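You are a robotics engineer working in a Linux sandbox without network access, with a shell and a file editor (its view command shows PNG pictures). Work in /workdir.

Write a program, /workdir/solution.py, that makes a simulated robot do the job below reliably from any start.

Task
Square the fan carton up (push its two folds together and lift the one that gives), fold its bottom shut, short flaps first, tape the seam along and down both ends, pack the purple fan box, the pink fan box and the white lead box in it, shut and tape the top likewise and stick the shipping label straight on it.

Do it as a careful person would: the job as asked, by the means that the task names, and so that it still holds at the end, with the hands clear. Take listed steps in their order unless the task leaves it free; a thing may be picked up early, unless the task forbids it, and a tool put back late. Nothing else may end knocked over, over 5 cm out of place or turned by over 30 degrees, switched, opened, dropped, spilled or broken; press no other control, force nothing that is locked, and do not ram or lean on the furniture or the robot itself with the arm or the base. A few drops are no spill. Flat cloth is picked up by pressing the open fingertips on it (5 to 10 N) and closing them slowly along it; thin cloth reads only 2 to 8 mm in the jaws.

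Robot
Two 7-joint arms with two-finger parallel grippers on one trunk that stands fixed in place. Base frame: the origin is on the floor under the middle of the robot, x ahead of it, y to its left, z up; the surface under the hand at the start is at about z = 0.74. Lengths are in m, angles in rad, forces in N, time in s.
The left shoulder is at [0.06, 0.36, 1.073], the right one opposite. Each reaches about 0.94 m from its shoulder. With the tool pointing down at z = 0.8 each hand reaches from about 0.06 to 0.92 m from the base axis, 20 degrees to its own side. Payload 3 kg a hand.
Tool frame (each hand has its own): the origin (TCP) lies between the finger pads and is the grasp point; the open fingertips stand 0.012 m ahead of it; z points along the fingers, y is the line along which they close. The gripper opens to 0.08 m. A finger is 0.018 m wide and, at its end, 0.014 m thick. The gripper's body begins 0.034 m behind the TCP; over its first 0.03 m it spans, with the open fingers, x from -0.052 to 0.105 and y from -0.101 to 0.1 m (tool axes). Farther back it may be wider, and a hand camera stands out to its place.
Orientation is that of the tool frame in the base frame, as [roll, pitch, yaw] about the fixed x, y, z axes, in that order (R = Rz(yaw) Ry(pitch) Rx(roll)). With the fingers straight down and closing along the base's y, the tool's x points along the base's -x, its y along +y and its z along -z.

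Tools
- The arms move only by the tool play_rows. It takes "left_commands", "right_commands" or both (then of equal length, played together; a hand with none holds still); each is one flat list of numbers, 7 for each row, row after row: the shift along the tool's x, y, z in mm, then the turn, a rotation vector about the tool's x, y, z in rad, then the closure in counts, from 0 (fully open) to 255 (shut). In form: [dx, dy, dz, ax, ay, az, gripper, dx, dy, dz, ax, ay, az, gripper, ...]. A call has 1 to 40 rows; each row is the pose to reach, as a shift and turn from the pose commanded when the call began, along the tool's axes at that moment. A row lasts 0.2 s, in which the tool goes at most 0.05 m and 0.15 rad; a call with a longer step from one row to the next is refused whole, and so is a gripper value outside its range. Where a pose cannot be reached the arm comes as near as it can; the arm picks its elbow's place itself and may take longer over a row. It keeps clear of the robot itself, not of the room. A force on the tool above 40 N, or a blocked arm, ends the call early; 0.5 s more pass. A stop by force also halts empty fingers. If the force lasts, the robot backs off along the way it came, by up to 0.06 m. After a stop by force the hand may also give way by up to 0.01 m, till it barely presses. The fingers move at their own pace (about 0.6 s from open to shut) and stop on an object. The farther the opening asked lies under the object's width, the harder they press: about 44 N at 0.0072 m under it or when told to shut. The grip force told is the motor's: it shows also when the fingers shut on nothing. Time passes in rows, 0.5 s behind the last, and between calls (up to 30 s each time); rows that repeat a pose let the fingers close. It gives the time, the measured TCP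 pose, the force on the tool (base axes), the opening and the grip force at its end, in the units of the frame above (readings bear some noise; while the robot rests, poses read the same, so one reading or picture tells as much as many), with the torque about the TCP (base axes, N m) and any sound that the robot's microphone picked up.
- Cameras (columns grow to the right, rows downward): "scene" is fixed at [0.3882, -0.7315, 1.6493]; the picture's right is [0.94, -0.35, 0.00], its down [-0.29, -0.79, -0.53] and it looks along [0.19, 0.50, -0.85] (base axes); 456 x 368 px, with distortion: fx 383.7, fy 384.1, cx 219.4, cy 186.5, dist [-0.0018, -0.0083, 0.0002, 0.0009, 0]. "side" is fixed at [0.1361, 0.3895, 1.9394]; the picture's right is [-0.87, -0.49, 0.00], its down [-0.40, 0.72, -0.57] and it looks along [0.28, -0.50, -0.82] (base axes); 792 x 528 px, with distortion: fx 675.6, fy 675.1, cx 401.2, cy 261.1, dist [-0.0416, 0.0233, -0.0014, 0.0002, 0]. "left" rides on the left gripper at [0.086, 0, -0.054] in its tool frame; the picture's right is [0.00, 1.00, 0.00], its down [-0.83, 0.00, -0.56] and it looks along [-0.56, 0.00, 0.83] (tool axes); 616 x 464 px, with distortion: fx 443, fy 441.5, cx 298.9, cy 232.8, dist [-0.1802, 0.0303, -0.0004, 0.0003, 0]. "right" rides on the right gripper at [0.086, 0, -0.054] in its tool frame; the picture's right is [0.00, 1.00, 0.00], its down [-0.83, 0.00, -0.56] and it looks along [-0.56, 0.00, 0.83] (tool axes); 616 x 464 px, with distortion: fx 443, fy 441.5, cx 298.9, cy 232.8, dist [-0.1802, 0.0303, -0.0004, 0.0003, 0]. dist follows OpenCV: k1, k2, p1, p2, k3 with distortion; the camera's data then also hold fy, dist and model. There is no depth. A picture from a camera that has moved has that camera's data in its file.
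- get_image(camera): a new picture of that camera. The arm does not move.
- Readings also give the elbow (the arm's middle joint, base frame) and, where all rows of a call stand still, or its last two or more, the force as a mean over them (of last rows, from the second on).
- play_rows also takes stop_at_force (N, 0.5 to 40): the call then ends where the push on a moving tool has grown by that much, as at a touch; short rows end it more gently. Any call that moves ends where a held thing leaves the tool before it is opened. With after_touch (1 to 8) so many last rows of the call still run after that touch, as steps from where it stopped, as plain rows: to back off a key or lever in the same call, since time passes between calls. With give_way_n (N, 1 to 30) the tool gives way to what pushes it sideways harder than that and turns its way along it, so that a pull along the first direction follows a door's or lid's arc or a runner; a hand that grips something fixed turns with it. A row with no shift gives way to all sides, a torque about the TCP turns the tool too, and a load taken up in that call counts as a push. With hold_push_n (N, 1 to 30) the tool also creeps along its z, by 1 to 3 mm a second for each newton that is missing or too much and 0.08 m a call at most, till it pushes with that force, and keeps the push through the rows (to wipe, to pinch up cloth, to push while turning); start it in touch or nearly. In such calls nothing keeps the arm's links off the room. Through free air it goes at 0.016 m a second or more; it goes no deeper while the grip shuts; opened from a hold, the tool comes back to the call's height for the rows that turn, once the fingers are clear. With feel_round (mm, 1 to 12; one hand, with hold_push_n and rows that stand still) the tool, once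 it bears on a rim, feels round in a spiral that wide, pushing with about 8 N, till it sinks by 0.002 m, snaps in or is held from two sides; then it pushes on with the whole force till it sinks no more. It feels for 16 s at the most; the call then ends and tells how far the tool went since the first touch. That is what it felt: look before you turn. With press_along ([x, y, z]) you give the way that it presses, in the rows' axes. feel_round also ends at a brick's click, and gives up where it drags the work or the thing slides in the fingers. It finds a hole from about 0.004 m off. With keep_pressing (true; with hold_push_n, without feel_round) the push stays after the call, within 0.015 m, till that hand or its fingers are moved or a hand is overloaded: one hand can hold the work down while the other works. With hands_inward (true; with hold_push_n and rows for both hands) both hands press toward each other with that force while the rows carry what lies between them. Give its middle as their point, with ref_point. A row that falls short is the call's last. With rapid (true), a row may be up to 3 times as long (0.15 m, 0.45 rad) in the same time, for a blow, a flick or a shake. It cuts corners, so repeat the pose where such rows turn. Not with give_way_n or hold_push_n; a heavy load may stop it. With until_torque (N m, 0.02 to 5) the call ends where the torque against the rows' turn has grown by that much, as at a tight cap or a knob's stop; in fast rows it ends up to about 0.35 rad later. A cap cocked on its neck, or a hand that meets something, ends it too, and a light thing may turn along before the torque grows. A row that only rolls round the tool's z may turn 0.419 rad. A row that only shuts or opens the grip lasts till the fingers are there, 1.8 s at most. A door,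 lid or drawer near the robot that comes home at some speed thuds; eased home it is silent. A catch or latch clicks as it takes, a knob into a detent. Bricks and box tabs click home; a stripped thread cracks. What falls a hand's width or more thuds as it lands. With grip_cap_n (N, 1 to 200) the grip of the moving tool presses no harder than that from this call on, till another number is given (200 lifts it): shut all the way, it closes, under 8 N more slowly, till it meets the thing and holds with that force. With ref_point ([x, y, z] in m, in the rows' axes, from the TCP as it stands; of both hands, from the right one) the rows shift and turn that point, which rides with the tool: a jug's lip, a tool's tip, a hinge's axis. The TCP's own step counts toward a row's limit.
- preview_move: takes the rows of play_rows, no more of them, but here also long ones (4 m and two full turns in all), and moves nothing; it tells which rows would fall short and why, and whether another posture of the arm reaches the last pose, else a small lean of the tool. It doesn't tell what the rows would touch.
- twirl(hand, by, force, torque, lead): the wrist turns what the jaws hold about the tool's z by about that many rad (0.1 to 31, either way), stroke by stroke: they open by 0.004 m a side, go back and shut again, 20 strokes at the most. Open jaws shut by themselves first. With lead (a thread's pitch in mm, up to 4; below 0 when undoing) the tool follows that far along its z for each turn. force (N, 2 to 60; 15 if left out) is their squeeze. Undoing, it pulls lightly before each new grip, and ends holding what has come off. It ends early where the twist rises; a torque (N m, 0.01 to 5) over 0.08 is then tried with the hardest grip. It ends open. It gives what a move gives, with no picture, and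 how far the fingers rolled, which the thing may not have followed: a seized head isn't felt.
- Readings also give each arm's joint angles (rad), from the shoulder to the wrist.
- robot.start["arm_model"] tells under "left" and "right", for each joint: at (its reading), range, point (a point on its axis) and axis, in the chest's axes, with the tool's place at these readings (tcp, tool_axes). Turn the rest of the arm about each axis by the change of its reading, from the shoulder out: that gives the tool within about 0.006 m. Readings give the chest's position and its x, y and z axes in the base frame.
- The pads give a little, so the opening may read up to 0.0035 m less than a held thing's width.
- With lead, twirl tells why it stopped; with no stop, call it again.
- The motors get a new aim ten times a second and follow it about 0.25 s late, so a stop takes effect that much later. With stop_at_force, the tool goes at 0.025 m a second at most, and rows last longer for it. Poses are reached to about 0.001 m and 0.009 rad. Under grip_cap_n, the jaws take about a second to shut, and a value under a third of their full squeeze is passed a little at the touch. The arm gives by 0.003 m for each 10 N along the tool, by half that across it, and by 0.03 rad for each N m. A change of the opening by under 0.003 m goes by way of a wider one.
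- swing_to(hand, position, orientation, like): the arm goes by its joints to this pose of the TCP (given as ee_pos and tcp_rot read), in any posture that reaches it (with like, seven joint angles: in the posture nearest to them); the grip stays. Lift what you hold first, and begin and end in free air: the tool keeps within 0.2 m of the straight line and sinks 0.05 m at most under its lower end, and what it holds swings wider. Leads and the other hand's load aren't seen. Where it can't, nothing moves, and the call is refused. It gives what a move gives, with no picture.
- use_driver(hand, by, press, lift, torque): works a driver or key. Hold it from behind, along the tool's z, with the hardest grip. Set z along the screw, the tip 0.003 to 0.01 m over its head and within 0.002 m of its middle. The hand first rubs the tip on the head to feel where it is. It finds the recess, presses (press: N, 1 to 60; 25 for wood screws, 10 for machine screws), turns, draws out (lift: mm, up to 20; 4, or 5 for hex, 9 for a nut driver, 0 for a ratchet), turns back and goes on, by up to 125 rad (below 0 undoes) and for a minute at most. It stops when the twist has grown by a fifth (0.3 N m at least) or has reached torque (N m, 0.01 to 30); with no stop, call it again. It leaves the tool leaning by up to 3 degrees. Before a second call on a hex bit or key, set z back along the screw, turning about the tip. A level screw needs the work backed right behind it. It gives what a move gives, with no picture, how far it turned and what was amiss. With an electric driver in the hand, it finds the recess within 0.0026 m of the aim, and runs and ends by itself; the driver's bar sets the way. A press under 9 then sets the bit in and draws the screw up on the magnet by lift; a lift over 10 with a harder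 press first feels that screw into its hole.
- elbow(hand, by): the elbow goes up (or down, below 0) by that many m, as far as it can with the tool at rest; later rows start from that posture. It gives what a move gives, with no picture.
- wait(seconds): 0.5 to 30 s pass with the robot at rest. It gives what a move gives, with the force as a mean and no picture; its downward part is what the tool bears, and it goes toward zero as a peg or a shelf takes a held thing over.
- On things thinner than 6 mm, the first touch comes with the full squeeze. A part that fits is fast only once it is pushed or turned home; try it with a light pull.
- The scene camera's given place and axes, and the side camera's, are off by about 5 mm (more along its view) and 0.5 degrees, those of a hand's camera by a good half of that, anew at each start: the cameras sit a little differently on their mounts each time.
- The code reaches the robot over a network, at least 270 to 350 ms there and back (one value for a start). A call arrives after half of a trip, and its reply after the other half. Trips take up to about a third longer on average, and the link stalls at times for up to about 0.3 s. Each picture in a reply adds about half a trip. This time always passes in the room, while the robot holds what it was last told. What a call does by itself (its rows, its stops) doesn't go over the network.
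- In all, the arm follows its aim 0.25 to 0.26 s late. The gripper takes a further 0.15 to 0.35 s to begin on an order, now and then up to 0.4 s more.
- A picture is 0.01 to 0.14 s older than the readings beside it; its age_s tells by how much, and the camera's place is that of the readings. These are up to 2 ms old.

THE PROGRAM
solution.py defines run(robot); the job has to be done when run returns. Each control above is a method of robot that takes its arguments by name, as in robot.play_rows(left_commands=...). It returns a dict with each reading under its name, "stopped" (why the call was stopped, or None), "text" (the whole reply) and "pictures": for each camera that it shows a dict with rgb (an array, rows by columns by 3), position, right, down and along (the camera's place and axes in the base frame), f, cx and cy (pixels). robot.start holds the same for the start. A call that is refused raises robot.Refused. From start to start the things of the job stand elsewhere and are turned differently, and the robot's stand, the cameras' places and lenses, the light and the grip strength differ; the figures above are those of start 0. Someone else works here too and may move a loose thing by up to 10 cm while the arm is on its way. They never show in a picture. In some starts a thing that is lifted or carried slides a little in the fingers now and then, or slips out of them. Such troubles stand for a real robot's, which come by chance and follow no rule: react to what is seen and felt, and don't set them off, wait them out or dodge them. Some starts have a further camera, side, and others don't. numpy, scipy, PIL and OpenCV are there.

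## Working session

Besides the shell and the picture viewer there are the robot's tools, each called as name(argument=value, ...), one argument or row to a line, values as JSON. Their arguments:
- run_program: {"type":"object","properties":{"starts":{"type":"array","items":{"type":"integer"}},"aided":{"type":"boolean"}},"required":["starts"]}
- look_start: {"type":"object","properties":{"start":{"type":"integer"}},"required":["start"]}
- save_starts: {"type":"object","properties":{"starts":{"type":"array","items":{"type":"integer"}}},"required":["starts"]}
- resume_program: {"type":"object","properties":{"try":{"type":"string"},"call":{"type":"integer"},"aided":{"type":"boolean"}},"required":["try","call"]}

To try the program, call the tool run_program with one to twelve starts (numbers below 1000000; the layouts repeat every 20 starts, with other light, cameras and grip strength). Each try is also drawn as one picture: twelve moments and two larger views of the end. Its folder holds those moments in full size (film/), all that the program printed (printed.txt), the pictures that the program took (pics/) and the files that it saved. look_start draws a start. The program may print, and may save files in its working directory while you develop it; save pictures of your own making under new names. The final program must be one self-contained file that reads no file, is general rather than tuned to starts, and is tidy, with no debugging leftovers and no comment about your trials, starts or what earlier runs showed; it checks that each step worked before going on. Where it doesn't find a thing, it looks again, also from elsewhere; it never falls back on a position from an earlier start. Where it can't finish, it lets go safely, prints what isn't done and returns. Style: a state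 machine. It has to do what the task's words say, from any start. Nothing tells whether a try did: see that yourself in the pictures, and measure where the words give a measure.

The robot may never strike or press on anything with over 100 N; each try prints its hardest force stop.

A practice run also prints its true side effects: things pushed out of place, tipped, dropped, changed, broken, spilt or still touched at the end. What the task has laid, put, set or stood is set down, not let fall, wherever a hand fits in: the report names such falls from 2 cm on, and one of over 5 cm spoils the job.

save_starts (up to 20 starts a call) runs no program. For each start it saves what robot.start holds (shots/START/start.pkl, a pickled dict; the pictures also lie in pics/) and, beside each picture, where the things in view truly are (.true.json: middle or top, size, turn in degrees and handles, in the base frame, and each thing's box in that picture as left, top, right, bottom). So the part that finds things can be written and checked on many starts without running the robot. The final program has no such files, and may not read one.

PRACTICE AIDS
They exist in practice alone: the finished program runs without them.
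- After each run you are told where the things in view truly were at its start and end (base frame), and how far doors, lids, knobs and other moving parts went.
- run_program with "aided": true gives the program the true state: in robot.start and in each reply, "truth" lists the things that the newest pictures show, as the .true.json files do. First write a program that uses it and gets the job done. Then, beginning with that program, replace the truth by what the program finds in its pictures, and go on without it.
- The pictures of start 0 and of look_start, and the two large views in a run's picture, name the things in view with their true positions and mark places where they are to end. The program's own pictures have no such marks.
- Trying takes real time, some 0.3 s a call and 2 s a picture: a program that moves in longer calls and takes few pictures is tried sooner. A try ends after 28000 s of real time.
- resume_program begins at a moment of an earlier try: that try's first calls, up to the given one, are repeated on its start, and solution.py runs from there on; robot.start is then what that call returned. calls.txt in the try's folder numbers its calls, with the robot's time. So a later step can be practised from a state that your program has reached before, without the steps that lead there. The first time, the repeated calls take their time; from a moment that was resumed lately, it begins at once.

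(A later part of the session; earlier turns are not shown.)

```bash
cd /workdir && cat sight.py eyes.py
```

```text
# ---------------------------------------------------------------------------
# Seeing. A thing is a few convex parts of one paint; it is found by fitting their outline to pictures.
# ---------------------------------------------------------------------------

LENS = np.array([0.086, 0, -0.054])     # a hand's camera, in the tool's frame
LENS_TILT = 34.2                        # between the fingers and its axis
FREE_TILT = 28                          # between the fingers and the middle of its free view
# Red over green and blue over green, as logarithms and against the table's; and how far they may be off.
PAINTS = {'card': (0.34, -0.46, 0.29), 'tape': (0.46, -0.66, 0.19), 'red': (1.0, -0.08, 0.42),
          'purple': (0.13, 0.26, 0.13), 'pink': (0.32, 0.09, 0.14), 'white': (0.05, -0.02, 0.14), 'floor': (-1.7, 0.2, 1.25)}


def watching(target, side, height, tilt):
    """The pose from which a hand's camera looks at a point, from `height` above it and `tilt` towards `side`."""
    return pose(target + (Z + side * np.tan(np.radians(tilt))) * height, leaning(side, tilt - FREE_TILT, side), LENS)


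def tones(rgb):
    red, green, blue = cv2.split(np.log(cv2.GaussianBlur(rgb.astype(np.float32), (0, 0), 0.9) + 4))
    return np.dstack([red - green, blue - green, green])


def table_tone(rgb):
    """The commonest greyish tone of a picture."""
    tone = tones(rgb).reshape(-1, 3)
    middle = np.array([-0.03, -0.04, np.median(tone[:, 2])])
    for spread in (0.25, 0.12, 0.06):
        near = (norm(tone[:, :2] - middle[:2], axis=1) < spread) & (abs(tone[:, 2] - middle[2]) < 0.5)
        middle = np.median(tone[near], axis=0)
    return middle


class Picture:
    def __init__(self, data, mount, grey, gap):
        self.told = pose(data['position'], np.column_stack([data['right'], data['down'], data['along']]))
        self.mount = mount
        self.focus, self.centre = np.array([data['f'], data['fy']]), np.array([data['cx'], data['cy']])
        self.lens = data['dist']
        self.tone = (tones(data['rgb']) - grey).astype(np.float32)
        self.grey, self.brightest = grey, np.log(259) - grey[2]
        self.free = np.ones(self.tone.shape[:2], np.float32)
        tool = pose(self.eye, rotation(self.turn[:, 0], LENS_TILT) @ axes(self.turn[:, 2], -self.turn[:, 1]), LENS)
        for side in (-1, 1):
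            finger = [(x, side * (gap / 2 + y), z) for x in (-0.012, 0.012)
                      for y, z in ((-0.002, TIP + 0.002), (0.016, TIP + 0.002), (0.028, -0.02), (0.028, -0.034), (-0.002, -0.034))]
            cv2.fillConvexPoly(self.free, cv2.convexHull(self.project(placed(finger, tool)).astype(np.int32)), 0)
        self.plain = cv2.cvtColor(data['rgb'], cv2.COLOR_RGB2GRAY)

    @property
    def eye(self):
        return (self.told @ self.mount.correction)[:3, 3]

    @property
    def turn(self):
        return (self.told @ self.mount.correction)[:3, :3]

    def landmarks(self):
        """The rays to the picture's telling spots, in the camera's axes, and what each spot looks like."""
        spots, looks = cv2.SIFT_create(1500, contrastThreshold=0.02).detectAndCompute(self.plain, self.free.astype(np.uint8))
        if len(spots) < 2:
            return np.empty((0, 3)), np.empty((0, 128), np.float32)
        bent = (np.array([[spot.pt] for spot in spots]) - 0.25 - self.centre) / self.focus
        straight = cv2.undistortPoints(bent, np.eye(3), np.array(self.lens))[:, 0]
        return np.column_stack([straight, np.ones(len(spots))]), looks

    def project(self, points):
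        x, y, z = np.moveaxis((points - self.eye) @ self.turn, -1, 0)
        x, y = x / np.maximum(z, 0.005), y / np.maximum(z, 0.005)
        k1, k2, p1, p2, k3 = self.lens
        r = np.minimum(x * x + y * y, 2)
        swell = 1 + r * (k1 + r * (k2 + r * k3))
        bent = [x * swell + 2 * p1 * x * y + p2 * (r + 2 * x * x), y * swell + p1 * (r + 2 * y * y) + 2 * p2 * x * y]
        return np.stack(bent, axis=-1) * self.focus + self.centre

    def cast(self, points, height):
        """Where the rays through these points meet a level plane."""
        return self.eye + (points - self.eye) * (height - self.eye[2]) / (points[:, 2:] - self.eye[2])

    def likeness(self, paint):
        """For each pixel, from 0 to 1, how like the paint it is; NaN where the fingers are."""
        tint, spread = np.array(PAINTS[paint][:2]), PAINTS[paint][2]
        if paint in ('pink', 'purple'):     # pale tints fade where the light is more than the camera can take
            faded = np.clip(self.brightest - self.tone[..., 2:] - self.grey[:2], 0.2 * tint, tint)
            tint, spread = faded, spread * np.sqrt(norm(faded, axis=2) / norm(tint))
        alike = 1 / (1 + (norm(self.tone[..., :2] - tint, axis=2) / spread) ** 6)
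        if paint == 'white':
            alike *= np.clip(self.tone[..., 2] / min(self.brightest, 0.32) * 1.28 - 0.28, 0, 1)
        return np.where(self.free > 0, alike, np.nan).astype(np.float32)

    def sample(self, image, points):
        pixels = self.project(points).astype(np.float32)
        return cv2.remap(image, pixels[..., 0], pixels[..., 1], cv2.INTER_LINEAR, borderValue=np.nan)

    def share(self, paint, points):
        """How much of these points shows the paint."""
        seen = self.sample(self.likeness(paint), np.array([points]))
        return np.nan_to_num(seen).sum() / max(np.isfinite(seen).sum(), 0.3 * len(points))

    def tape_on(self, points, side):
        """For each of these points on card, whether its tone differs from that of the card to both sides of it."""
        tone = self.sample(np.where(self.free[..., None] > 0, self.tone, np.nan),
                           points[:, None] + side * np.array([[-0.05], [-0.044], [0.044], [0.05], [-0.012], [-0.004], [0.004], [0.012]]))
        return norm((tone[:, 4:] - tone[:, :4]).mean(1) * [1, 1, 0.5], axis=1) > 0.05

    def plan_view(self, paint, height, low, high, step):
        """The likeness on a level rectangle, with x along the rows; and the points of it."""
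        xs, ys = np.meshgrid(np.arange(low[0], high[0], step), np.arange(low[1], high[1], step), indexing='ij')
        grid = np.dstack([xs, ys, np.full_like(xs, height)])
        return self.sample(self.likeness(paint), grid), grid

    def outline(self, parts):
        """Points along the outline of these parts, as weights of all their corners, and a step outward from each."""
        corners, weights, onward, owners, rings = np.vstack(parts), [], [], [], []
        one, first = np.eye(len(corners)), 0
        for k, part in enumerate(parts):
            shadow = self.cast(part, TABLE)[:, :2].astype(np.float32)
            ring = cv2.convexHull(shadow, returnPoints=False)[:, 0]
            rings.append(shadow[ring])
            for a, b in zip(first + ring, first + np.roll(ring, -1)):
                count = int(norm(corners[a] - corners[b]) / 0.005) + 1
                weights += [one[a] + (one[b] - one[a]) * (i + 0.5) / count for i in range(count)]
                onward += [corners[b] - corners[a]] * count
                owners += [k] * count
            first += len(part)
        points = np.array(weights) @ corners
        outward = np.cross(points - self.eye, onward)
        outward /= norm(outward, axis=1, keepdims=True) + 1e-12
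        beyond = self.cast(points + outward * 0.004, TABLE)
        bare = [all(cv2.pointPolygonTest(ring, (x, y), False) < 0 for ring in rings) for x, y, _ in beyond]
        return np.array(weights)[bare], outward[bare]


class Mount:
    """How a hand's camera really sits: so that the rays to a spot from two of its pictures meet."""

    def __init__(self):
        self.views, self.sightings = [], []
        self.correction = np.eye(4)

    def learn(self, picture):
        rays, looks = picture.landmarks()
        for camera, old_rays, old_looks in self.views:
            if len(rays) and len(old_rays) and norm((camera - picture.told)[:3, 3]) > 0.05:
                self.sightings += [(camera, old_rays[best.trainIdx], picture.told, rays[best.queryIdx])
                                   for best, second in cv2.BFMatcher().knnMatch(looks, old_looks, k=2)
                                   if best.distance < 0.75 * second.distance]
        self.views.append((picture.told, rays, looks))
        if len(self.sightings) < 60:
            return
        first, first_ray, second, second_ray = map(np.array, zip(*self.sightings))

        def correction(errors):
            return pose(errors[:3] * 0.003, Rotation.from_rotvec(errors[3:] * 0.005).as_matrix())

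        def misses(errors):
            a, b = first @ correction(errors), second @ correction(errors)
            u, v = (a[:, :3, :3] @ first_ray[..., None])[..., 0], (b[:, :3, :3] @ second_ray[..., None])[..., 0]
            across_u, across_v = np.cross(u, (b - a)[:, :3, 3]), np.cross(v, (b - a)[:, :3, 3])
            return picture.focus[0] * (across_u * v).sum(1) / np.sqrt((across_u ** 2 + across_v ** 2).sum(1))

        errors, missed = np.zeros(6), misses(np.zeros(6))
        slopes = np.array([misses(nudge) - missed for nudge in np.eye(6)]).T
        for pixels in np.geomspace(8, 0.8, 20):
            trust = 1 / (1 + ((missed + slopes @ errors) / pixels) ** 2) ** 2
            errors = -np.linalg.solve(slopes.T * trust @ slopes + pixels ** 2 * np.eye(6), slopes.T * trust @ missed)
        self.correction = correction(errors)


class Shape:
    """`parts(place)` gives the corners of each convex part; `units` are small steps of each number of a place."""

    def __init__(self, paint, parts, units=(0.001, 0.001, 0.5)):
        self.paint, self.parts, self.units = paint, parts, np.array(units)

    @classmethod
    def rigid(cls, paint, *parts):
        return cls(paint, lambda place: [placed(part, lying(place)) for part in parts])

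    @classmethod
    def carton(cls, rim, shut):
        """Its place is x, y, direction and corner, and then how far each flap leans in, unless they are shut."""
        def parts(place):
            carton = Carton(*place[:4], rim)
            return [carton.walls()] + ([] if shut else carton.flaps(place[4:]))
        return cls('card', parts, (0.001, 0.001, 0.5, 0.5) + (() if shut else (0.5,) * 4))

    def candidates(self, picture, guess, reach, sweep, count):
        """The places within `reach` and `sweep` of the guess where the picture has most of this shape, and how much."""
        top = np.vstack(self.parts(guess))[:, 2].max()
        size = norm(picture.cast(np.vstack(self.parts(guess)), top)[:, :2] - guess[:2], axis=1).max()
        step = max(0.004, size / 40)
        half = int(size / step) + 6
        view, grid = picture.plan_view(self.paint, top, guess[:2] - reach - half * step, guess[:2] + reach + half * step, step)
        without_print = binary_fill_holes(cv2.morphologyEx(np.nan_to_num(view), cv2.MORPH_CLOSE, np.ones((3, 3))) > 0.5)
        seen = np.isfinite(view).astype(np.float32)
        view = seen * (without_print - np.float32(0.4))

        def mean_under(mask):
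            total, share = (cv2.matchTemplate(image, mask / mask.sum(), cv2.TM_CCORR) for image in (view, seen))
            return total / np.maximum(share, 0.5)

        found = []
        for turn in np.arange(-sweep, sweep + 1, 5):
            place = np.array([*guess[:2], guess[2] + turn, *guess[3:]])
            body = np.zeros((2 * half + 1,) * 2, np.float32)
            for part in self.parts(place):
                shadow = (picture.cast(part, top)[:, :2] - guess[:2])[:, ::-1] / step + half
                cv2.fillConvexPoly(body, cv2.convexHull(shadow.round().astype(np.int32)), 1)
            match = mean_under(body) - mean_under(cv2.dilate(body, np.ones((7, 7))) - body)
            for i, j in np.argwhere((match == cv2.dilate(match, np.ones((9, 9)))) & (match > 0.3)):
                found.append((np.array([*grid[i + half, j + half, :2], *place[2:]]), match[i, j]))
        best = []
        for place, match in sorted(found, key=lambda entry: -entry[1]):
            if len(best) < count and all(norm((place - other)[:3] / [0.02, 0.02, 15]) > 1 for other, _ in best):
                best.append((place, match))
        return best

    def fit(self, pictures, place, reaches=(0.024, 0.014, 0.008, 0.005, 0.004, 0.004)):
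        """The place near this one that fits the pictures best, and the share of the outline that is then seen."""
        place = np.array(place, float)
        likenesses = [picture.likeness(self.paint) for picture in pictures]
        for reach in reaches:
            parts = self.parts(place)
            corners = np.vstack(parts)
            nudged = np.array([np.vstack(self.parts(place + nudge)) - corners for nudge in np.diag(self.units)])
            slopes, misses, strengths = [], [], []
            for picture, likeness in zip(pictures, likenesses):
                weights, outward = picture.outline(parts)
                points = weights @ corners
                step = norm(points - picture.eye, axis=1).mean() / picture.focus[0] / 2     # half a pixel
                offsets = np.arange(-int(reach / step) - 4, int(reach / step) + 5) * step
                across = picture.sample(likeness, points[:, None] + outward[:, None] * offsets[:, None])
                seen = np.isfinite(across[:, len(offsets) // 2])
                offsets = offsets[4:-4]
                drop = np.clip(np.nan_to_num(across[:, :-8] - across[:, 8:]), 0, 1) ** 2
                best = (drop * np.exp(-(offsets / reach) ** 2)).argmax(1)
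                drop *= abs(np.arange(len(offsets)) - best[:, None]) <= 4
                misses.append((drop @ offsets / (drop.sum(1) + 1e-9))[seen])
                strengths.append(np.clip(drop.max(1) * 4, 0, 1)[seen])
                slopes.append(((weights @ nudged) * outward).sum(2).T[seen])
            slopes, misses, strengths = np.vstack(slopes), np.hstack(misses), np.hstack(strengths)
            change = np.zeros(len(place))
            for _ in range(5):
                trust = strengths / (1 + ((misses - slopes @ change) / (reach / 2)) ** 2) ** 2
                change = np.linalg.solve(slopes.T * trust @ slopes + 1e-7 * np.eye(len(place)), slopes.T * trust @ misses)
            place += change * self.units
        return place, (strengths * (abs(misses - slopes @ change) < 0.003)).sum() / max(len(misses), 25)

    def find(self, pictures, guess, reach, sweep, count=3):
        """The best place round the guess, and how sure it is, from 0 to 1."""
        best = (None, 0)
        for picture in pictures:
            for place, match in self.candidates(picture, np.array(guess, float), np.array(reach), sweep, count):
                place, seen = self.fit([picture], place)
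                best = max(best, (place, np.sqrt(seen * match)), key=lambda entry: entry[1])
        return best if best[0] is None else (self.fit(pictures, best[0], (0.008, 0.005, 0.005))[0], best[1])


SHAPES = {'flat': Shape.rigid('card', block(2 * FLAT_HALF - 0.008, 0.301, 0.009, 0.003), block(2 * FLAT_HALF, WALL, 0.009, 0.003)),
          'gun': Shape.rigid('red', HANDLE, disc(0.036, 0.053)),
          'handle': Shape.rigid('red', BARE_HANDLE),
          'label': Shape.rigid('white', block(LABEL_LENGTH, LABEL_WIDTH, FEEDER_HEIGHT, FEEDER_HEIGHT - 0.0001)),
          'purple': Shape.rigid('purple', block(*BOXES['purple'])),
          'pink': Shape.rigid('pink', block(*BOXES['pink'])),
          'white': Shape.rigid('white', block(*BOXES['white'], BOXES['white'][2] - 0.0001))}


def table_edge(pictures):
    """The x at which the floor is no longer seen, as the table's top begins."""
    views = [picture.plan_view('floor', TABLE, (0.1, -0.6), (0.8, 0.5), 0.004) for picture in pictures]
    rows = np.hstack([view for view, _ in views])
    is_table = (rows > 0.5).sum(1) < 0.15 * np.isfinite(rows).sum(1) - 1
    begins = np.flatnonzero(np.convolve(is_table, np.ones(12), 'valid') == 12)
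    return views[0][1][begins[0], 0, 0] if len(begins) and begins[0] else None


def seam_of(picture, carton):
    """The shut carton, moved onto the dark line between its long flaps; or None if there is no such line."""
    alongs, step = np.linspace(-0.11, 0.11, 45), 0.0005
    acrosses = np.arange(-70, 71) * step
    brightness = np.where(picture.free > 0, picture.tone[..., 2], np.nan).astype(np.float32)
    view = picture.sample(brightness, carton.point(alongs[:, None, None], acrosses[:, None], LID))
    groove = np.clip(np.nan_to_num(np.minimum(view[:, :-16], view[:, 16:]) - view[:, 8:-8]), 0, 0.5)
    lines = [(offset, slope) for offset in range(-36, 37) for slope in range(-24, 25)]
    depths = np.array([groove[range(45), np.round(62 + offset + slope * alongs / 0.11).astype(int)].mean() for offset, slope in lines])
    if depths.max() < 0.06:
        return None
    offset, slope = np.array(lines)[depths > 0.9 * depths.max()].mean(0) * step
    x, y, _ = carton.point(0, offset, 0)
    return Carton(x, y, carton.direction + np.degrees(slope / 0.11), carton.corner, carton.rim)


def handle_pivot(widths_before, widths_now):
    """By how much the gun's handle has tipped up towards the camera, which makes it look wider."""
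    return np.degrees(0.66 * (1 - np.percentile(widths_before / np.maximum(widths_now, 1), 70)))


# For each thing: the middle of the search, from the table's edge; and how far that reaches and sweeps.
WHERE_TO_LOOK = {'flat': ((0.18, -0.28, -90), (0.15, 0.3), 40), 'gun': ((0.25, -0.58, 0), (0.2, 0.3), 60),
                 'label': ((0.32, 0.08, 180), (0.15, 0.3), 60), **dict.fromkeys(BOXES, ((0.18, 0.12, 180), (0.2, 0.4), 90))}


class Eyes:
    """Finds things with the hands' cameras, and remembers where they were last seen."""

    def __init__(self, robot, hands):
        self.robot, self.hands = robot, hands
        self.grey, self.places, self.latest = {}, {}, []
        self.edge = self.gun_home = None    # the x of the table's edge; where the gun was first seen
        self.mounts = {hand: Mount() for hand in HANDS}

    def shoot(self, *hands):
        pictures = []
        for hand in hands:
            data = self.robot.get_image(camera=hand)['pictures'][hand]
            if hand not in self.grey:
                self.grey[hand] = table_tone(data['rgb'])
            picture = Picture(data, self.mounts[hand], self.grey[hand], self.hands.gap(hand))
            if len(picture.mount.views) < 7:
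                picture.mount.learn(picture)
            pictures.append(picture)
        self.latest = pictures
        return pictures

    def look(self, **poses):
        self.hands.prepare(**{hand: [p] for hand, p in poses.items()})
        return self.shoot(*poses)

    def lookout(self, hand, target, side, height, tilt):
        """A pose for looking at a point from about this bearing, drawn in towards the shoulder as far as need be."""
        offset = heading(side) * height * np.tan(np.radians(tilt))
        reach = (target + offset - self.hands.arms[hand].shoulder) * [1, 1, 0]
        offset -= reach * max(0, 1 - 0.46 / norm(reach))
        return watching(target, unit(offset), height, np.degrees(np.arctan2(norm(offset), height)))

    def spot(self, name, pictures, guess, reach, sweep, least=0.62):
        """Tells whether the pictures show the thing round the guess, and notes its place."""
        place, sureness = SHAPES[name].find(pictures, guess, reach, sweep)
        if sureness > max(least, 0.78 * (name == 'white')):
            self.places[name] = place
            return True
        return False

    def survey(self):
        """Find the table's edge and everything that the job needs."""
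        self.places.clear()
        for ahead, aside, height in ((0.53, 0, 0.72), (0.62, 0.07, 0.62), (0.46, -0.07, 0.66)):
            pictures = self.look(left=watching(np.array([ahead, aside + 0.14, TABLE]), -X, height, 10),
                                 right=watching(np.array([ahead, aside - 0.42, TABLE]), -X, height, 10))
            aslant = self.look(left=watching(np.array([ahead + 0.03, 0.10, TABLE]), heading(100), 0.55, 22),
                               right=watching(np.array([ahead + 0.05, -0.32, TABLE]), heading(265), 0.55, 20))
            self.edge = self.edge or table_edge(pictures)
            for views, (name, ((x, y, direction), reach, sweep)) in product((pictures, aslant), WHERE_TO_LOOK.items()):
                if self.edge and name not in self.places:
                    self.spot(name, views, (self.edge + x, y, direction), reach, sweep)
            if len(self.places) == len(WHERE_TO_LOOK):
                self.gun_home = self.places['gun'] if self.gun_home is None else self.gun_home
                return
        raise Trouble('not found: %s' % ', '.join(set(WHERE_TO_LOOK) - set(self.places)))

    def search(self, hand, last, name):
        """Look round a place for a thing, from one side after another, but not from near the wall beyond the gun."""
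        for side in (180, 130, 230):
            view = self.lookout(hand, lying(last)[:3, 3], side, 0.62, 14)
            pictures = self.look(**{hand: shifted(view, Y * max(0, self.gun_home[1] - 0.04 - view[1, 3]))})
            if self.spot(name, pictures, last, 0.28, 180 if name == 'gun' else 90):
                return
        raise Trouble('not found: %s' % name)

    def gun_attitude(self):
        """Find the gun by its handle, and tell how it lies. Only the roll tells the handle's ends apart."""
        def tape(place, start, end):
            return self.latest[0].share('tape', placed(np.linspace(start, end, 24) + X * HANDLE_TO_ROLL, lying(place)))

        self.search('right', self.places['gun'], 'handle')
        self.search('right', self.places['handle'], 'handle')      # with all of the gun in view
        ends = self.places['handle'], self.places['handle'] + Z * 180
        handle = self.places['handle'] = max(ends, key=lambda end: tape(end, (0, -0.085, 0.05), (0, 0.03, 0.05)))
        if self.spot('gun', self.latest, handle, 0.16, 180):
            roll = lying(self.places['gun'])
            if sum(self.latest[0].share(paint, placed(disc(radius, 0.053), roll)) for paint, radius in (('red', 0.025), ('tape', 0.047))) > 1.15:
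                return 'upright'
        self.places['gun'] = handle
        return 'on edge' if tape(handle, (-0.03, 0, 0.07), (0.03, 0, 0.07)) > 0.4 else 'overturned'

    def unmoved(self, name, pictures):
        last = self.places[name]
        place, seen = SHAPES[name].fit(pictures, last, (0.012, 0.008, 0.005))
        return seen > 0.45 and alike(place, last, 0.008, 3)

    def views(self, carton, height, hands=HANDS):
        """Sets of pictures of the standing carton, each from other sides."""
        for turn, up in ((0, height), (20, 0.52), (-20, 0.52)):
            sides = {'left': 125 + turn, 'right': 265 + turn}
            yield self.look(**{hand: self.lookout(hand, carton.point(0, 0, 0), sides[hand], up, 29) for hand in hands})

    def carton(self, guess, *states):
        """The standing carton, measured near where it should be, and which of these states its flaps are in; or None."""
        for pictures in self.views(guess, 0.42 if states == (SHUT,) else 0.48):
            fits = [(*Shape.carton(guess.rim, flaps is SHUT).find(pictures, [*guess.place, *flaps], 0.12, 30), flaps) for flaps in states]
            place, sureness, flaps = max(fits, key=lambda fit: fit[1])
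            if sureness > 0.62:
                return Carton(*place[:4], guess.rim), flaps
        return None, None

    def seam(self, guess):
        """The carton, measured by its seam, while the left hand holds it shut."""
        for pictures in self.views(guess, 0.42, ['right']):
            place, sureness = Shape.carton(guess.rim, True).find(pictures, guess.place, 0.05, 15)
            found = sureness > 0.5 and seam_of(pictures[0], Carton(*place, guess.rim))
            if found:
                return found
        raise Trouble('the flaps are not shut')

    def handle_widths(self):
        """How wide the gun's handle looks in the right hand, at a few places along it."""
        picture, = self.shoot('right')
        grid = np.dstack(np.broadcast_arrays(np.linspace(0.058, 0.075, 9)[:, None], np.arange(-0.018, 0.018, 0.0001), -0.015))
        return (picture.sample(picture.likeness('red'), placed(grid, self.hands.measured('right'))) > 0.5).sum(1)

    def taped(self, carton):
        """Tells whether tape runs along the seam in the latest pictures, and down both ends."""
        seam = carton.point(np.linspace(-0.115, 0.115, 24)[:, None], 0, LID)
        found = [np.any([picture.tape_on(seam, carton.side) for picture in self.latest], axis=0)]
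        self.hands.park('left')
        for sign, beyond, height in ((1, 0.12, 0.5), (-1, 0.075, 0.38)):
            wall = carton.point(sign * OUTER_LENGTH, 0, LID - np.linspace(0.010, 0.034, 7)[:, None])
            offset, height = sign * carton.end * beyond + carton.side * 0.14, TABLE + height - wall[3, 2]
            view = watching(wall[3], unit(offset), height, np.degrees(np.arctan2(norm(offset), height)))
            picture, = self.look(right=turned(view, Y, 12 * sign, placed(LENS, view)))
            found.append(picture.tape_on(wall, carton.side))
        return min(map(np.mean, found)) > 0.8

    def inside(self, carton, name, end):
        """Tells whether the latest pictures show this box in the carton, at its far end (-1), middle (0) or near end (1)."""
        length, width, height = BOXES[name]
        top = [carton.point(end * (LENGTH - width) / 2 + along * width, across * length, height - WALL)
               for along in np.linspace(-0.4, 0.4, 9) for across in np.linspace(-0.45, 0.45, 19)]
        return min(picture.share('card', top) for picture in self.latest) < 0.75

    def label_on(self, carton, across):
        """How far askew the label is on the shut carton in the latest pictures; or None if it is not there."""
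        height = carton.rim + LID
        shape = Shape.rigid('white', block(LABEL_LENGTH, LABEL_WIDTH, height + 0.0001, height))
        place, sureness = shape.find(self.latest, (*carton.point(0, across, 0)[:2], carton.direction), 0.05, 30)
        return place[2] - carton.direction if sureness > 0.62 else None
```

```bash
cd /workdir && sed -n 1,330p job.py
```

```text
# ---------------------------------------------------------------------------
# The job
# ---------------------------------------------------------------------------

TAPE_DOWN = 0.051               # how far the tape goes down each end
UNDER_EDGE = 0.019              # where the roller meets the last wall; any higher, it catches on the wall's top
FIRST_LEAN = -7                 # the gun leans ahead: at first so little that its frame clears the carton's edge,
TOP_LEAN = -15                  # then by this much,
END_LEANS = (-66, -60, -54, -48)    # on the last wall as far as the arm allows, for the jaws bear little twist,
CUT_LEAN = -35                  # and at last so little that its blade meets that wall
JAMMED = 20                     # newtons on a roller that no longer runs along a wall
LABEL_OFFSET = 0.049            # from the seam to the label's middle
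BOX_END = {'purple': -1, 'pink': 1, 'white': 0}  # where each box goes: far end, near end, middle
ROOMY = 0.475                   # from the right shoulder to the carton's middle
ASKEW = 205                     # a seam's bearing beyond which the left arm is cramped at the carton's side
CLAMP_ROOM = [(-0.02, -0.1), (0.02, -0.1), (-0.02, -0.19), (0.02, -0.19)]   # what the left hand needs to set it down,
ROLLER_ROOM = [(-0.12, 0), (-0.15, -0.03), (-0.15, 0.03)]       # what the gun needs beside the far wall,
POKING_ROOM = [(-0.12, -0.08), (-0.195, -0.075), (-0.205, -0.10), (-0.195, -0.12)]     # and the left hand if it pokes there
CLAMP_HEIGHT = 0.018            # from the clamping fingertips to the carton's open end
BOX_SQUEEZE = 20                # newtons; the boxes do not bear the full grip
SQUARING = 'square the carton up'
TRIES = 8                       # how often a state is entered for one step of the job
AFTER_FAILURE = {'make_room': 'survey', 'turn_over': 'check_turned', 'pack': 'check_box', 'recover_gun': 'check_tape',
                 **dict.fromkeys(('stand_up', 'square', 'fold_short', 'fold_long'), 'check_standing'),
                 **dict.fromkeys(('fetch_gun', 'start_tape', 'run_tape', 'end_tape', 'return_gun'), 'recover_gun'),
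                 'face_feeder': 'check_label', 'label': 'press_label'}      # any other state is tried again


def chain(stages):
    return [p for stage in stages.values() for p in stage]


def together(*stages):
    """Paths for both hands, from lists of (left, right) poses."""
    return dict(zip(HANDS, map(list, zip(*[pair for stage in stages for pair in stage]))))


def fingertip_on(point, normal, turn, half_span=FINGER_THICKNESS):
    """The pose in which the fingertips just touch a plane, right over a point of it."""
    standoff = FINGER_WIDTH / 2 * abs(normal @ turn[:, 0]) + half_span * abs(normal @ turn[:, 1])
    return pose(point + normal * standoff, turn, at=(0, 0, TIP))


def flap_face(hinge, inward, angle, radius):
    """A point on the outer face of a flap that is folded in by `angle`, and that face's normal."""
    normal = sin(angle) * Z - cos(angle) * inward
    return hinge + radius * (sin(angle) * inward + cos(angle) * Z) + normal * CARD / 2, normal


def raking(hinge, inward, angle, radius, turn):
    """An open, upright hand that straddles a flap, with the edge of its outer pad on it."""
    outer = -np.sign(turn[:, 1] @ inward) * WIDE_OPEN / 2
    return pose(flap_face(hinge, inward, angle, radius)[0], turn, at=(0, outer, TIP))


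def clamping(middle, direction, roll, pitch, up, gap):
    """Open fingertips on both long walls, rolled about the line between them, the wrists raised by `pitch`."""
    across, poses = heading(direction + 90), []
    for sign in (-1, 1):
        flat = pose(middle + Z * up + sign * across * (OUTER_WIDTH + gap), rotation(across, roll) @ axes(-sign * across, -Z), (0, 0, TIP))
        edge = flat[:3, 3] + flat[:3, 2] * TIP + Z * FINGER_WIDTH / 2
        poses.append(turned(flat, np.cross(sign * across, Z), pitch, edge))
    return poses


def require(condition, complaint):
    if not condition:
        raise Trouble(complaint)


class Job:
    """Each state is a method that does one step, checks it, and returns the next state."""

    def __init__(self, robot):
        self.hands = Hands(robot)
        self.eyes = Eyes(robot, self.hands)
        self.to_do = [SQUARING, 'shut and tape the bottom', *('pack the %s box' % name for name in BOXES),
                      'shut and tape the top', 'stick the label on']
        self.to_pack = list(BOXES)
        self.carton = None
        self.gun_grip, self.handle_widths, self.end_lean, self.weight = GUN_GRIP, None, None, None
        self.holding_down = False   # whether the left hand keeps the flaps shut
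        self.put_down = None        # how to be rid of what the hands carry

    # ----- finding things and room -----

    def survey(self):
        self.eyes.survey()
        return self.make_room

    def find_carton(self, guess, flaps=OPEN):
        found, _ = self.eyes.carton(guess, flaps)
        require(found, 'the carton is not standing as it should')
        self.carton = found

    def footprints(self, *names):
        """Points round these things, or else round all that stands on the table beside the carton."""
        return np.vstack([rim_points(BULK[name], self.eyes.places[name]) for name in names or ('gun', 'label', *self.to_pack)])

    def places_along(self, rim, direction, corner, nearest, wished, farthest, leftmost=-0.12):
        """Places for the carton in a row from the middle to the right, at an x that suits the table."""
        x = np.clip(wished, self.eyes.edge + nearest, self.eyes.edge + farthest)
        return [Carton(x, y, direction(x, y), corner, rim) for y in np.arange(leftmost, -0.42, -0.005)]

    def station(self, rim):
        """A free place where both arms can fold and tape. The seam points at the right shoulder, or past it."""
        others, shoulder = self.footprints(), self.hands.arms['right'].shoulder

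        def direction(x, y):
            way = shoulder[:2] - (x, y)
            return bearing(way) % 360 + np.interp(norm(way), [ROOMY - 1e-6, ROOMY, 0.51, 0.62], [16, 7, 0, -13])

        def merit(carton):
            x, y, _ = carton.middle
            distance = min(norm(shoulder[:2] - (x, max(y, shoulder[1]))), ROOMY)
            areas = [None] if rim > RIM_UPRIGHT else [None, ROLLER_ROOM, POKING_ROOM][:2 + (distance < ROOMY)]
            room = min(carton.room(others, spots) for spots in areas)
            return min(room, 0.02), distance, x, -abs(y - np.interp(x, [0.42, 0.52], [-0.04, -0.14]))

        reaches = np.arange(0.228 if self.to_pack else 0.178, 0.13, -0.014)
        carton = max((option for reach in reaches for option in self.places_along(rim, direction, 90, 0.135, 0.54, reach, -0.04)), key=merit)
        self.hands.home['right'] = (0.48, min(-0.46, carton.middle[1] - 0.30), 1.38)
        return carton

    def packers(self, carton, name):
        """The hands that can pick this box up beside the carton and reach into it."""
        place = self.eyes.places[name]
        if carton.room(rim_points([block(0.08, 0.204, 0), block(0.26, 0.03, 0)], place)) < 0.015:
            return []
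        return [hand for hand in HANDS if all(norm(p[:2] - self.hands.arms[hand].shoulder[:2]) < 0.77 for p in (place, carton.middle))]

    def packing_place(self):
        """A free place in line with the table, from which as many of the next boxes as can be are packed."""
        c, tall = self.carton, self.footprints('label', *(name for name in self.to_pack if BOX_END[name]))
        others = self.footprints() if self.to_pack else np.vstack([self.footprints(), self.label_way()])

        def merit(goal):
            if c.rim == goal.rim:
                room = min(c.towards(goal, share).room(tall) for share in (0.3, 0.5, 0.7))
            else:
                room = goal.room(tall, CLAMP_ROOM)
            return min(goal.room(others), room + 0.018, 0.03), *[bool(self.packers(goal, name)) for name in self.to_pack]

        return max(self.places_along(RIM_UPRIGHT, lambda x, y: 180, 90, 0.13, 0.46, 0.21), key=merit)

    def close_in(self, name, paths_of, clear_of=()):
        """Bring hands to a thing, looking on the way whether it is still there.

        `paths_of(place)` gives each hand's path: where it looks from, where it waits close by, and what follows.
        """
        hands, eyes = self.hands, self.eyes
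        doubted, confirmed = np.full(3, np.inf), False
        for _ in range(6):
            last = eyes.places[name]
            paths = paths_of(last)
            hands.prepare(clear_of, **paths)
            if not eyes.spot(name, eyes.shoot(*paths), last, 0.13, 40, 0.8) and not confirmed:
                eyes.search(list(paths)[-1], last, name)
                confirmed = alike(eyes.places[name], last, 0.008, 3)
            elif alike(eyes.places[name], last, 0.025, 8):
                paths = paths_of(eyes.places[name])
                hands.move(**{hand: path[1] for hand, path in paths.items()}, speed=0.15)
                if eyes.unmoved(name, eyes.shoot(*paths)) or alike(eyes.places[name], doubted, 0.004, 2):
                    return paths
                doubted, confirmed = eyes.places[name], False
                hands.move(**{hand: path[0] for hand, path in paths.items()})
        raise Trouble('cannot get to: %s' % name)

    def make_room(self):
        """Shift the gun, if it leaves the hand no room beside the flat carton's right fold."""
        places = self.eyes.places
        out, along = (self.footprints('gun') - places['flat'][:2]).dot(lying(places['flat'])[:2, :2]).T
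        shift = (np.interp(abs(along), [0.11, 0.12, 0.16, 0.17], [0.031, 0.012, 0.012, -1]) + FLAT_HALF - out).max()
        if shift > 0.003:
            self.take_gun()
            self.put_gun(places['gun'] + heading(places['flat'][2]) * (shift + 0.006))
        return self.stand_up

    # ----- squaring up -----

    def standing_up(self, place, push=0.0115, hold=0.003):
        """Both hands' poses in each stage of opening the flat carton and standing it on its top flaps.

        The left hand comes down over the carton and steps off it, which shoves aside a box that is in its way.
        Each hand aims past its fold: by `push` to make the carton give, and by `hold` to carry it.
        """
        right = heading(place[2])
        foot = lying(place)[:3, 3] + right * (LENGTH - FLAT_HALF)

        def folds(corner, squeeze):
            """Where the folds are, and how the hands lean, when the carton is opened by `corner` on its lowest edge."""
            front = np.degrees(np.arctan2(WIDTH * sin(corner), LENGTH + WIDTH * cos(corner)))
            front *= np.interp(corner, [12, 45], [0, 1])
            end = corner - front
            margin = 0.002 * sin(corner / 2) - squeeze
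            left_fold = foot - right * (LENGTH * cos(front) + margin + np.interp(corner, [24, 50], [0.0015, 0]))
            right_fold = foot + right * (WIDTH * cos(end) + margin)
            return (left_fold + Z * (LENGTH * sin(front) + 0.003), np.interp(corner, [12, 36, 81, 135], [-16, 5, 5, 50]),
                    right_fold + Z * (WIDTH * sin(end) + np.interp(corner, [24, 90], [-0.002, 0.002])), front - 12)

        def grips(left_fold, left_lean, right_fold, right_lean):
            edge = (-FINGER_WIDTH / 2, 0, TIP)
            return (pose(left_fold, leaning(-right, left_lean, -right), edge),
                    pose(right_fold, leaning(right, right_lean, right), edge))

        def opened(*stages):
            return [grips(*folds(*stage)) for stage in stages]

        beside = opened((2, -0.008))
        left_fold, left_lean, right_fold, right_lean = folds(135, hold)
        levelled = [grips(left_fold + Z * 0.07 * s, left_lean + (90 - left_lean) * s,
                          right_fold + Z * 0.07 * s, right_lean + (90 - right_lean) * s) for s in (0.25, 0.5, 0.75, 1)]
        axle = (left_fold + right_fold) / 2 + Z * 0.07
        carry = (self.carton.middle - axle) * [1, 1, 0]
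        swivel = wrap(self.carton.direction + 47 - place[2])
        rolled = [[shifted(turned(turned(p, right, -90 * s, axle), Z, swivel * s, axle), carry * s) for p in levelled[-1]]
                  for s in np.linspace(0, 1, 7)[1:]]
        return dict(above=[[shifted(p, Z * height) for p in beside[0]] for height in (0.26, 0.10)],
                    beside=[(shifted(beside[0][0], Z * 0.018 + right * inside), shifted(beside[0][1], Z * 0.018))
                            for inside in (0.022, -0.002)] + beside,
                    pushed=opened((2, push)),
                    started=opened((4, push), (7, push), (12, push - 0.001), (17, push - 0.0025), (24, push - 0.005), (30, 0.004)),
                    raised=opened((36, 0.002), *[(corner, 0) for corner in np.linspace(42, 132, 16)], (135, hold)),
                    levelled=levelled,
                    rolled=rolled,
                    lowered=[[shifted(p, Z * (TABLE + 0.16 - axle[2])) for p in rolled[-1]]])

    def stand_up(self):
        hands = self.hands
        across = heading(-92)
        others = np.vstack([self.footprints(), self.footprints('label', 'purple', 'pink') + across[:2] * 0.12])
        options = self.places_along(RIM_UPSIDE_DOWN, lambda x, y: 221, 115, 0.13, 0.52, 0.18)
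        self.carton = max(options, key=lambda option: min(option.room(others), 0.035))
        hands.opening.update(left=0.04, right=0.04)
        self.close_in('flat', lambda place: together(*self.standing_up(place).values()))
        place, push, hold = self.eyes.places['flat'], 0.0115, 0.003
        inward = dict(left=heading(place[2]), right=-heading(place[2]))

        def play(stage, **options):
            hands.move(**together(self.standing_up(place, push, hold)[stage]), **options)

        play('beside', speed=0.06)
        play('pushed', speed=0.02, dwell=3)
        push += hands.bear(32, 0.008, **inward)
        play('started', speed=0.025)
        play('raised', speed=0.06, dwell=3)
        hold += hands.bear(7, 0.006, **inward)
        self.put_down = self.lower_carton
        play('levelled', speed=0.06, spin=0.4)
        play('rolled', speed=0.08, spin=0.4)
        play('lowered', speed=0.06)
        hands.touch(2, left=-Z * 0.016, right=-Z * 0.016)
        self.put_down = None
        hands.shift(left=-across * 0.035 + Z * 0.01, right=across * 0.035 + Z * 0.01, speed=0.025)
        hands.shift(left=-across * 0.04 + Z * 0.03, right=across * 0.04 + Z * 0.03, speed=0.04)
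        hands.shift(left=-across * 0.03 + Z * 0.1, right=across * 0.03 + Z * 0.1)
        return self.check_standing

    def check_standing(self):
        eyes = self.eyes
        found, flaps = eyes.carton(self.carton, OPEN, *SPRUNG)
        if self.to_do[0] == SQUARING and (not found or eyes.spot('flat', eyes.latest, eyes.places['flat'], 0.15, 40, 0.8)):
            return self.survey
        require(found, 'the carton is not standing as it should')
        self.carton = found
        if flaps is OPEN or self.to_do[0] == SQUARING:
            return self.square
        self.hands.go_home('right')
        return self.fold_long

    def lower_carton(self):
        """Lower both hands till the carton stands, going on whenever an arm falls short."""
        for _ in range(20):
            drop = min(self.hands.aim[hand][2, 3] for hand in HANDS) - TABLE - 0.03
            with suppress(Trouble):
                self.hands.touch(3, **{hand: -Z * max(drop, 0.001) for hand in HANDS})
                return

    def carry_carton(self, goal):
        """Pinch both long flaps of the open carton, and set it down square at another place."""
        hands, start = self.hands, self.carton
        nearer = np.interp(goal.middle[0], [0.5, 0.64], [0, 0.02])

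        def pinches(share, lift):
            c = start.towards(goal, share)
            return [pose(c.point(along, across, LONG_HINGE + FLAP - 0.025 + lift), axes(-Z, c.end), (0, 0, TIP))
                    for along, across in ((nearer - 0.088, -HALF_WIDTH), (nearer + 0.088, HALF_WIDTH))]

        way = [pinches(share, 0.01) for share in np.linspace(0, 1, 7)]
        hands.opening.update(left=0.05, right=0.05)
        hands.prepare(**together([pinches(0, 0.05), pinches(0, 0)], way, [pinches(1, 0)]))
        hands.move(*pinches(0, 0), speed=0.1)
        hands.grip(left=0, right=0)
        require(all(hands.holds(hand, CARD) for hand in HANDS), 'the flaps were missed')
        self.put_down = self.lower_carton
        hands.move(**together(way), speed=0.08, spin=0.35, dwell=3)
        hands.move(*pinches(1, 0), speed=0.04)
        self.put_down, self.carton = None, goal
        hands.grip(left=0.04, right=0.04)
        hands.shift(left=Z * 0.04, right=Z * 0.04)
        self.find_carton(goal)

    def square(self):
        goal = self.station(self.carton.rim)
        for _ in range(3):
            self.carry_carton(goal)
            if abs(self.carton.corner - 90) < 3:
                break
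        require(abs(self.carton.corner - 90) < 6, 'the carton is not square')
        self.to_do = [step for step in self.to_do if step != SQUARING]
        return self.fold_short

    # ----- folding -----

    def fold_short(self):
        """The left hand pokes one short flap in; the right one rakes the other in, and ends holding both down."""
        hands, c = self.hands, self.carton
        end = -c.end if wrap(c.direction - bearing(hands.arms['right'].shoulder - c.middle)) > 11.5 else c.end

        def poking(angle, away=0):
            """The hand lies over the carton's corner, its narrow side up."""
            radius, aslant = (np.interp(angle, [0, 90], ends) for ends in ((0.045, 0.027), (45, 37)))
            point, normal = flap_face(c.point(0, -0.03, 0) + end * HALF_LENGTH, -end, angle, radius)
            turn = leaning(end * cos(aslant) - c.side * sin(aslant), 64, -end * sin(aslant) - c.side * cos(aslant))
            return fingertip_on(point + normal * away, normal, turn)

        hinge = c.point(0, 0.021, 0) - end * HALF_LENGTH
        anchor = turned(pose(hinge + Z * 0.076, axes(-Z, -c.side), (0, 0, TIP)), np.cross(Z, end), 14, hinge)
```

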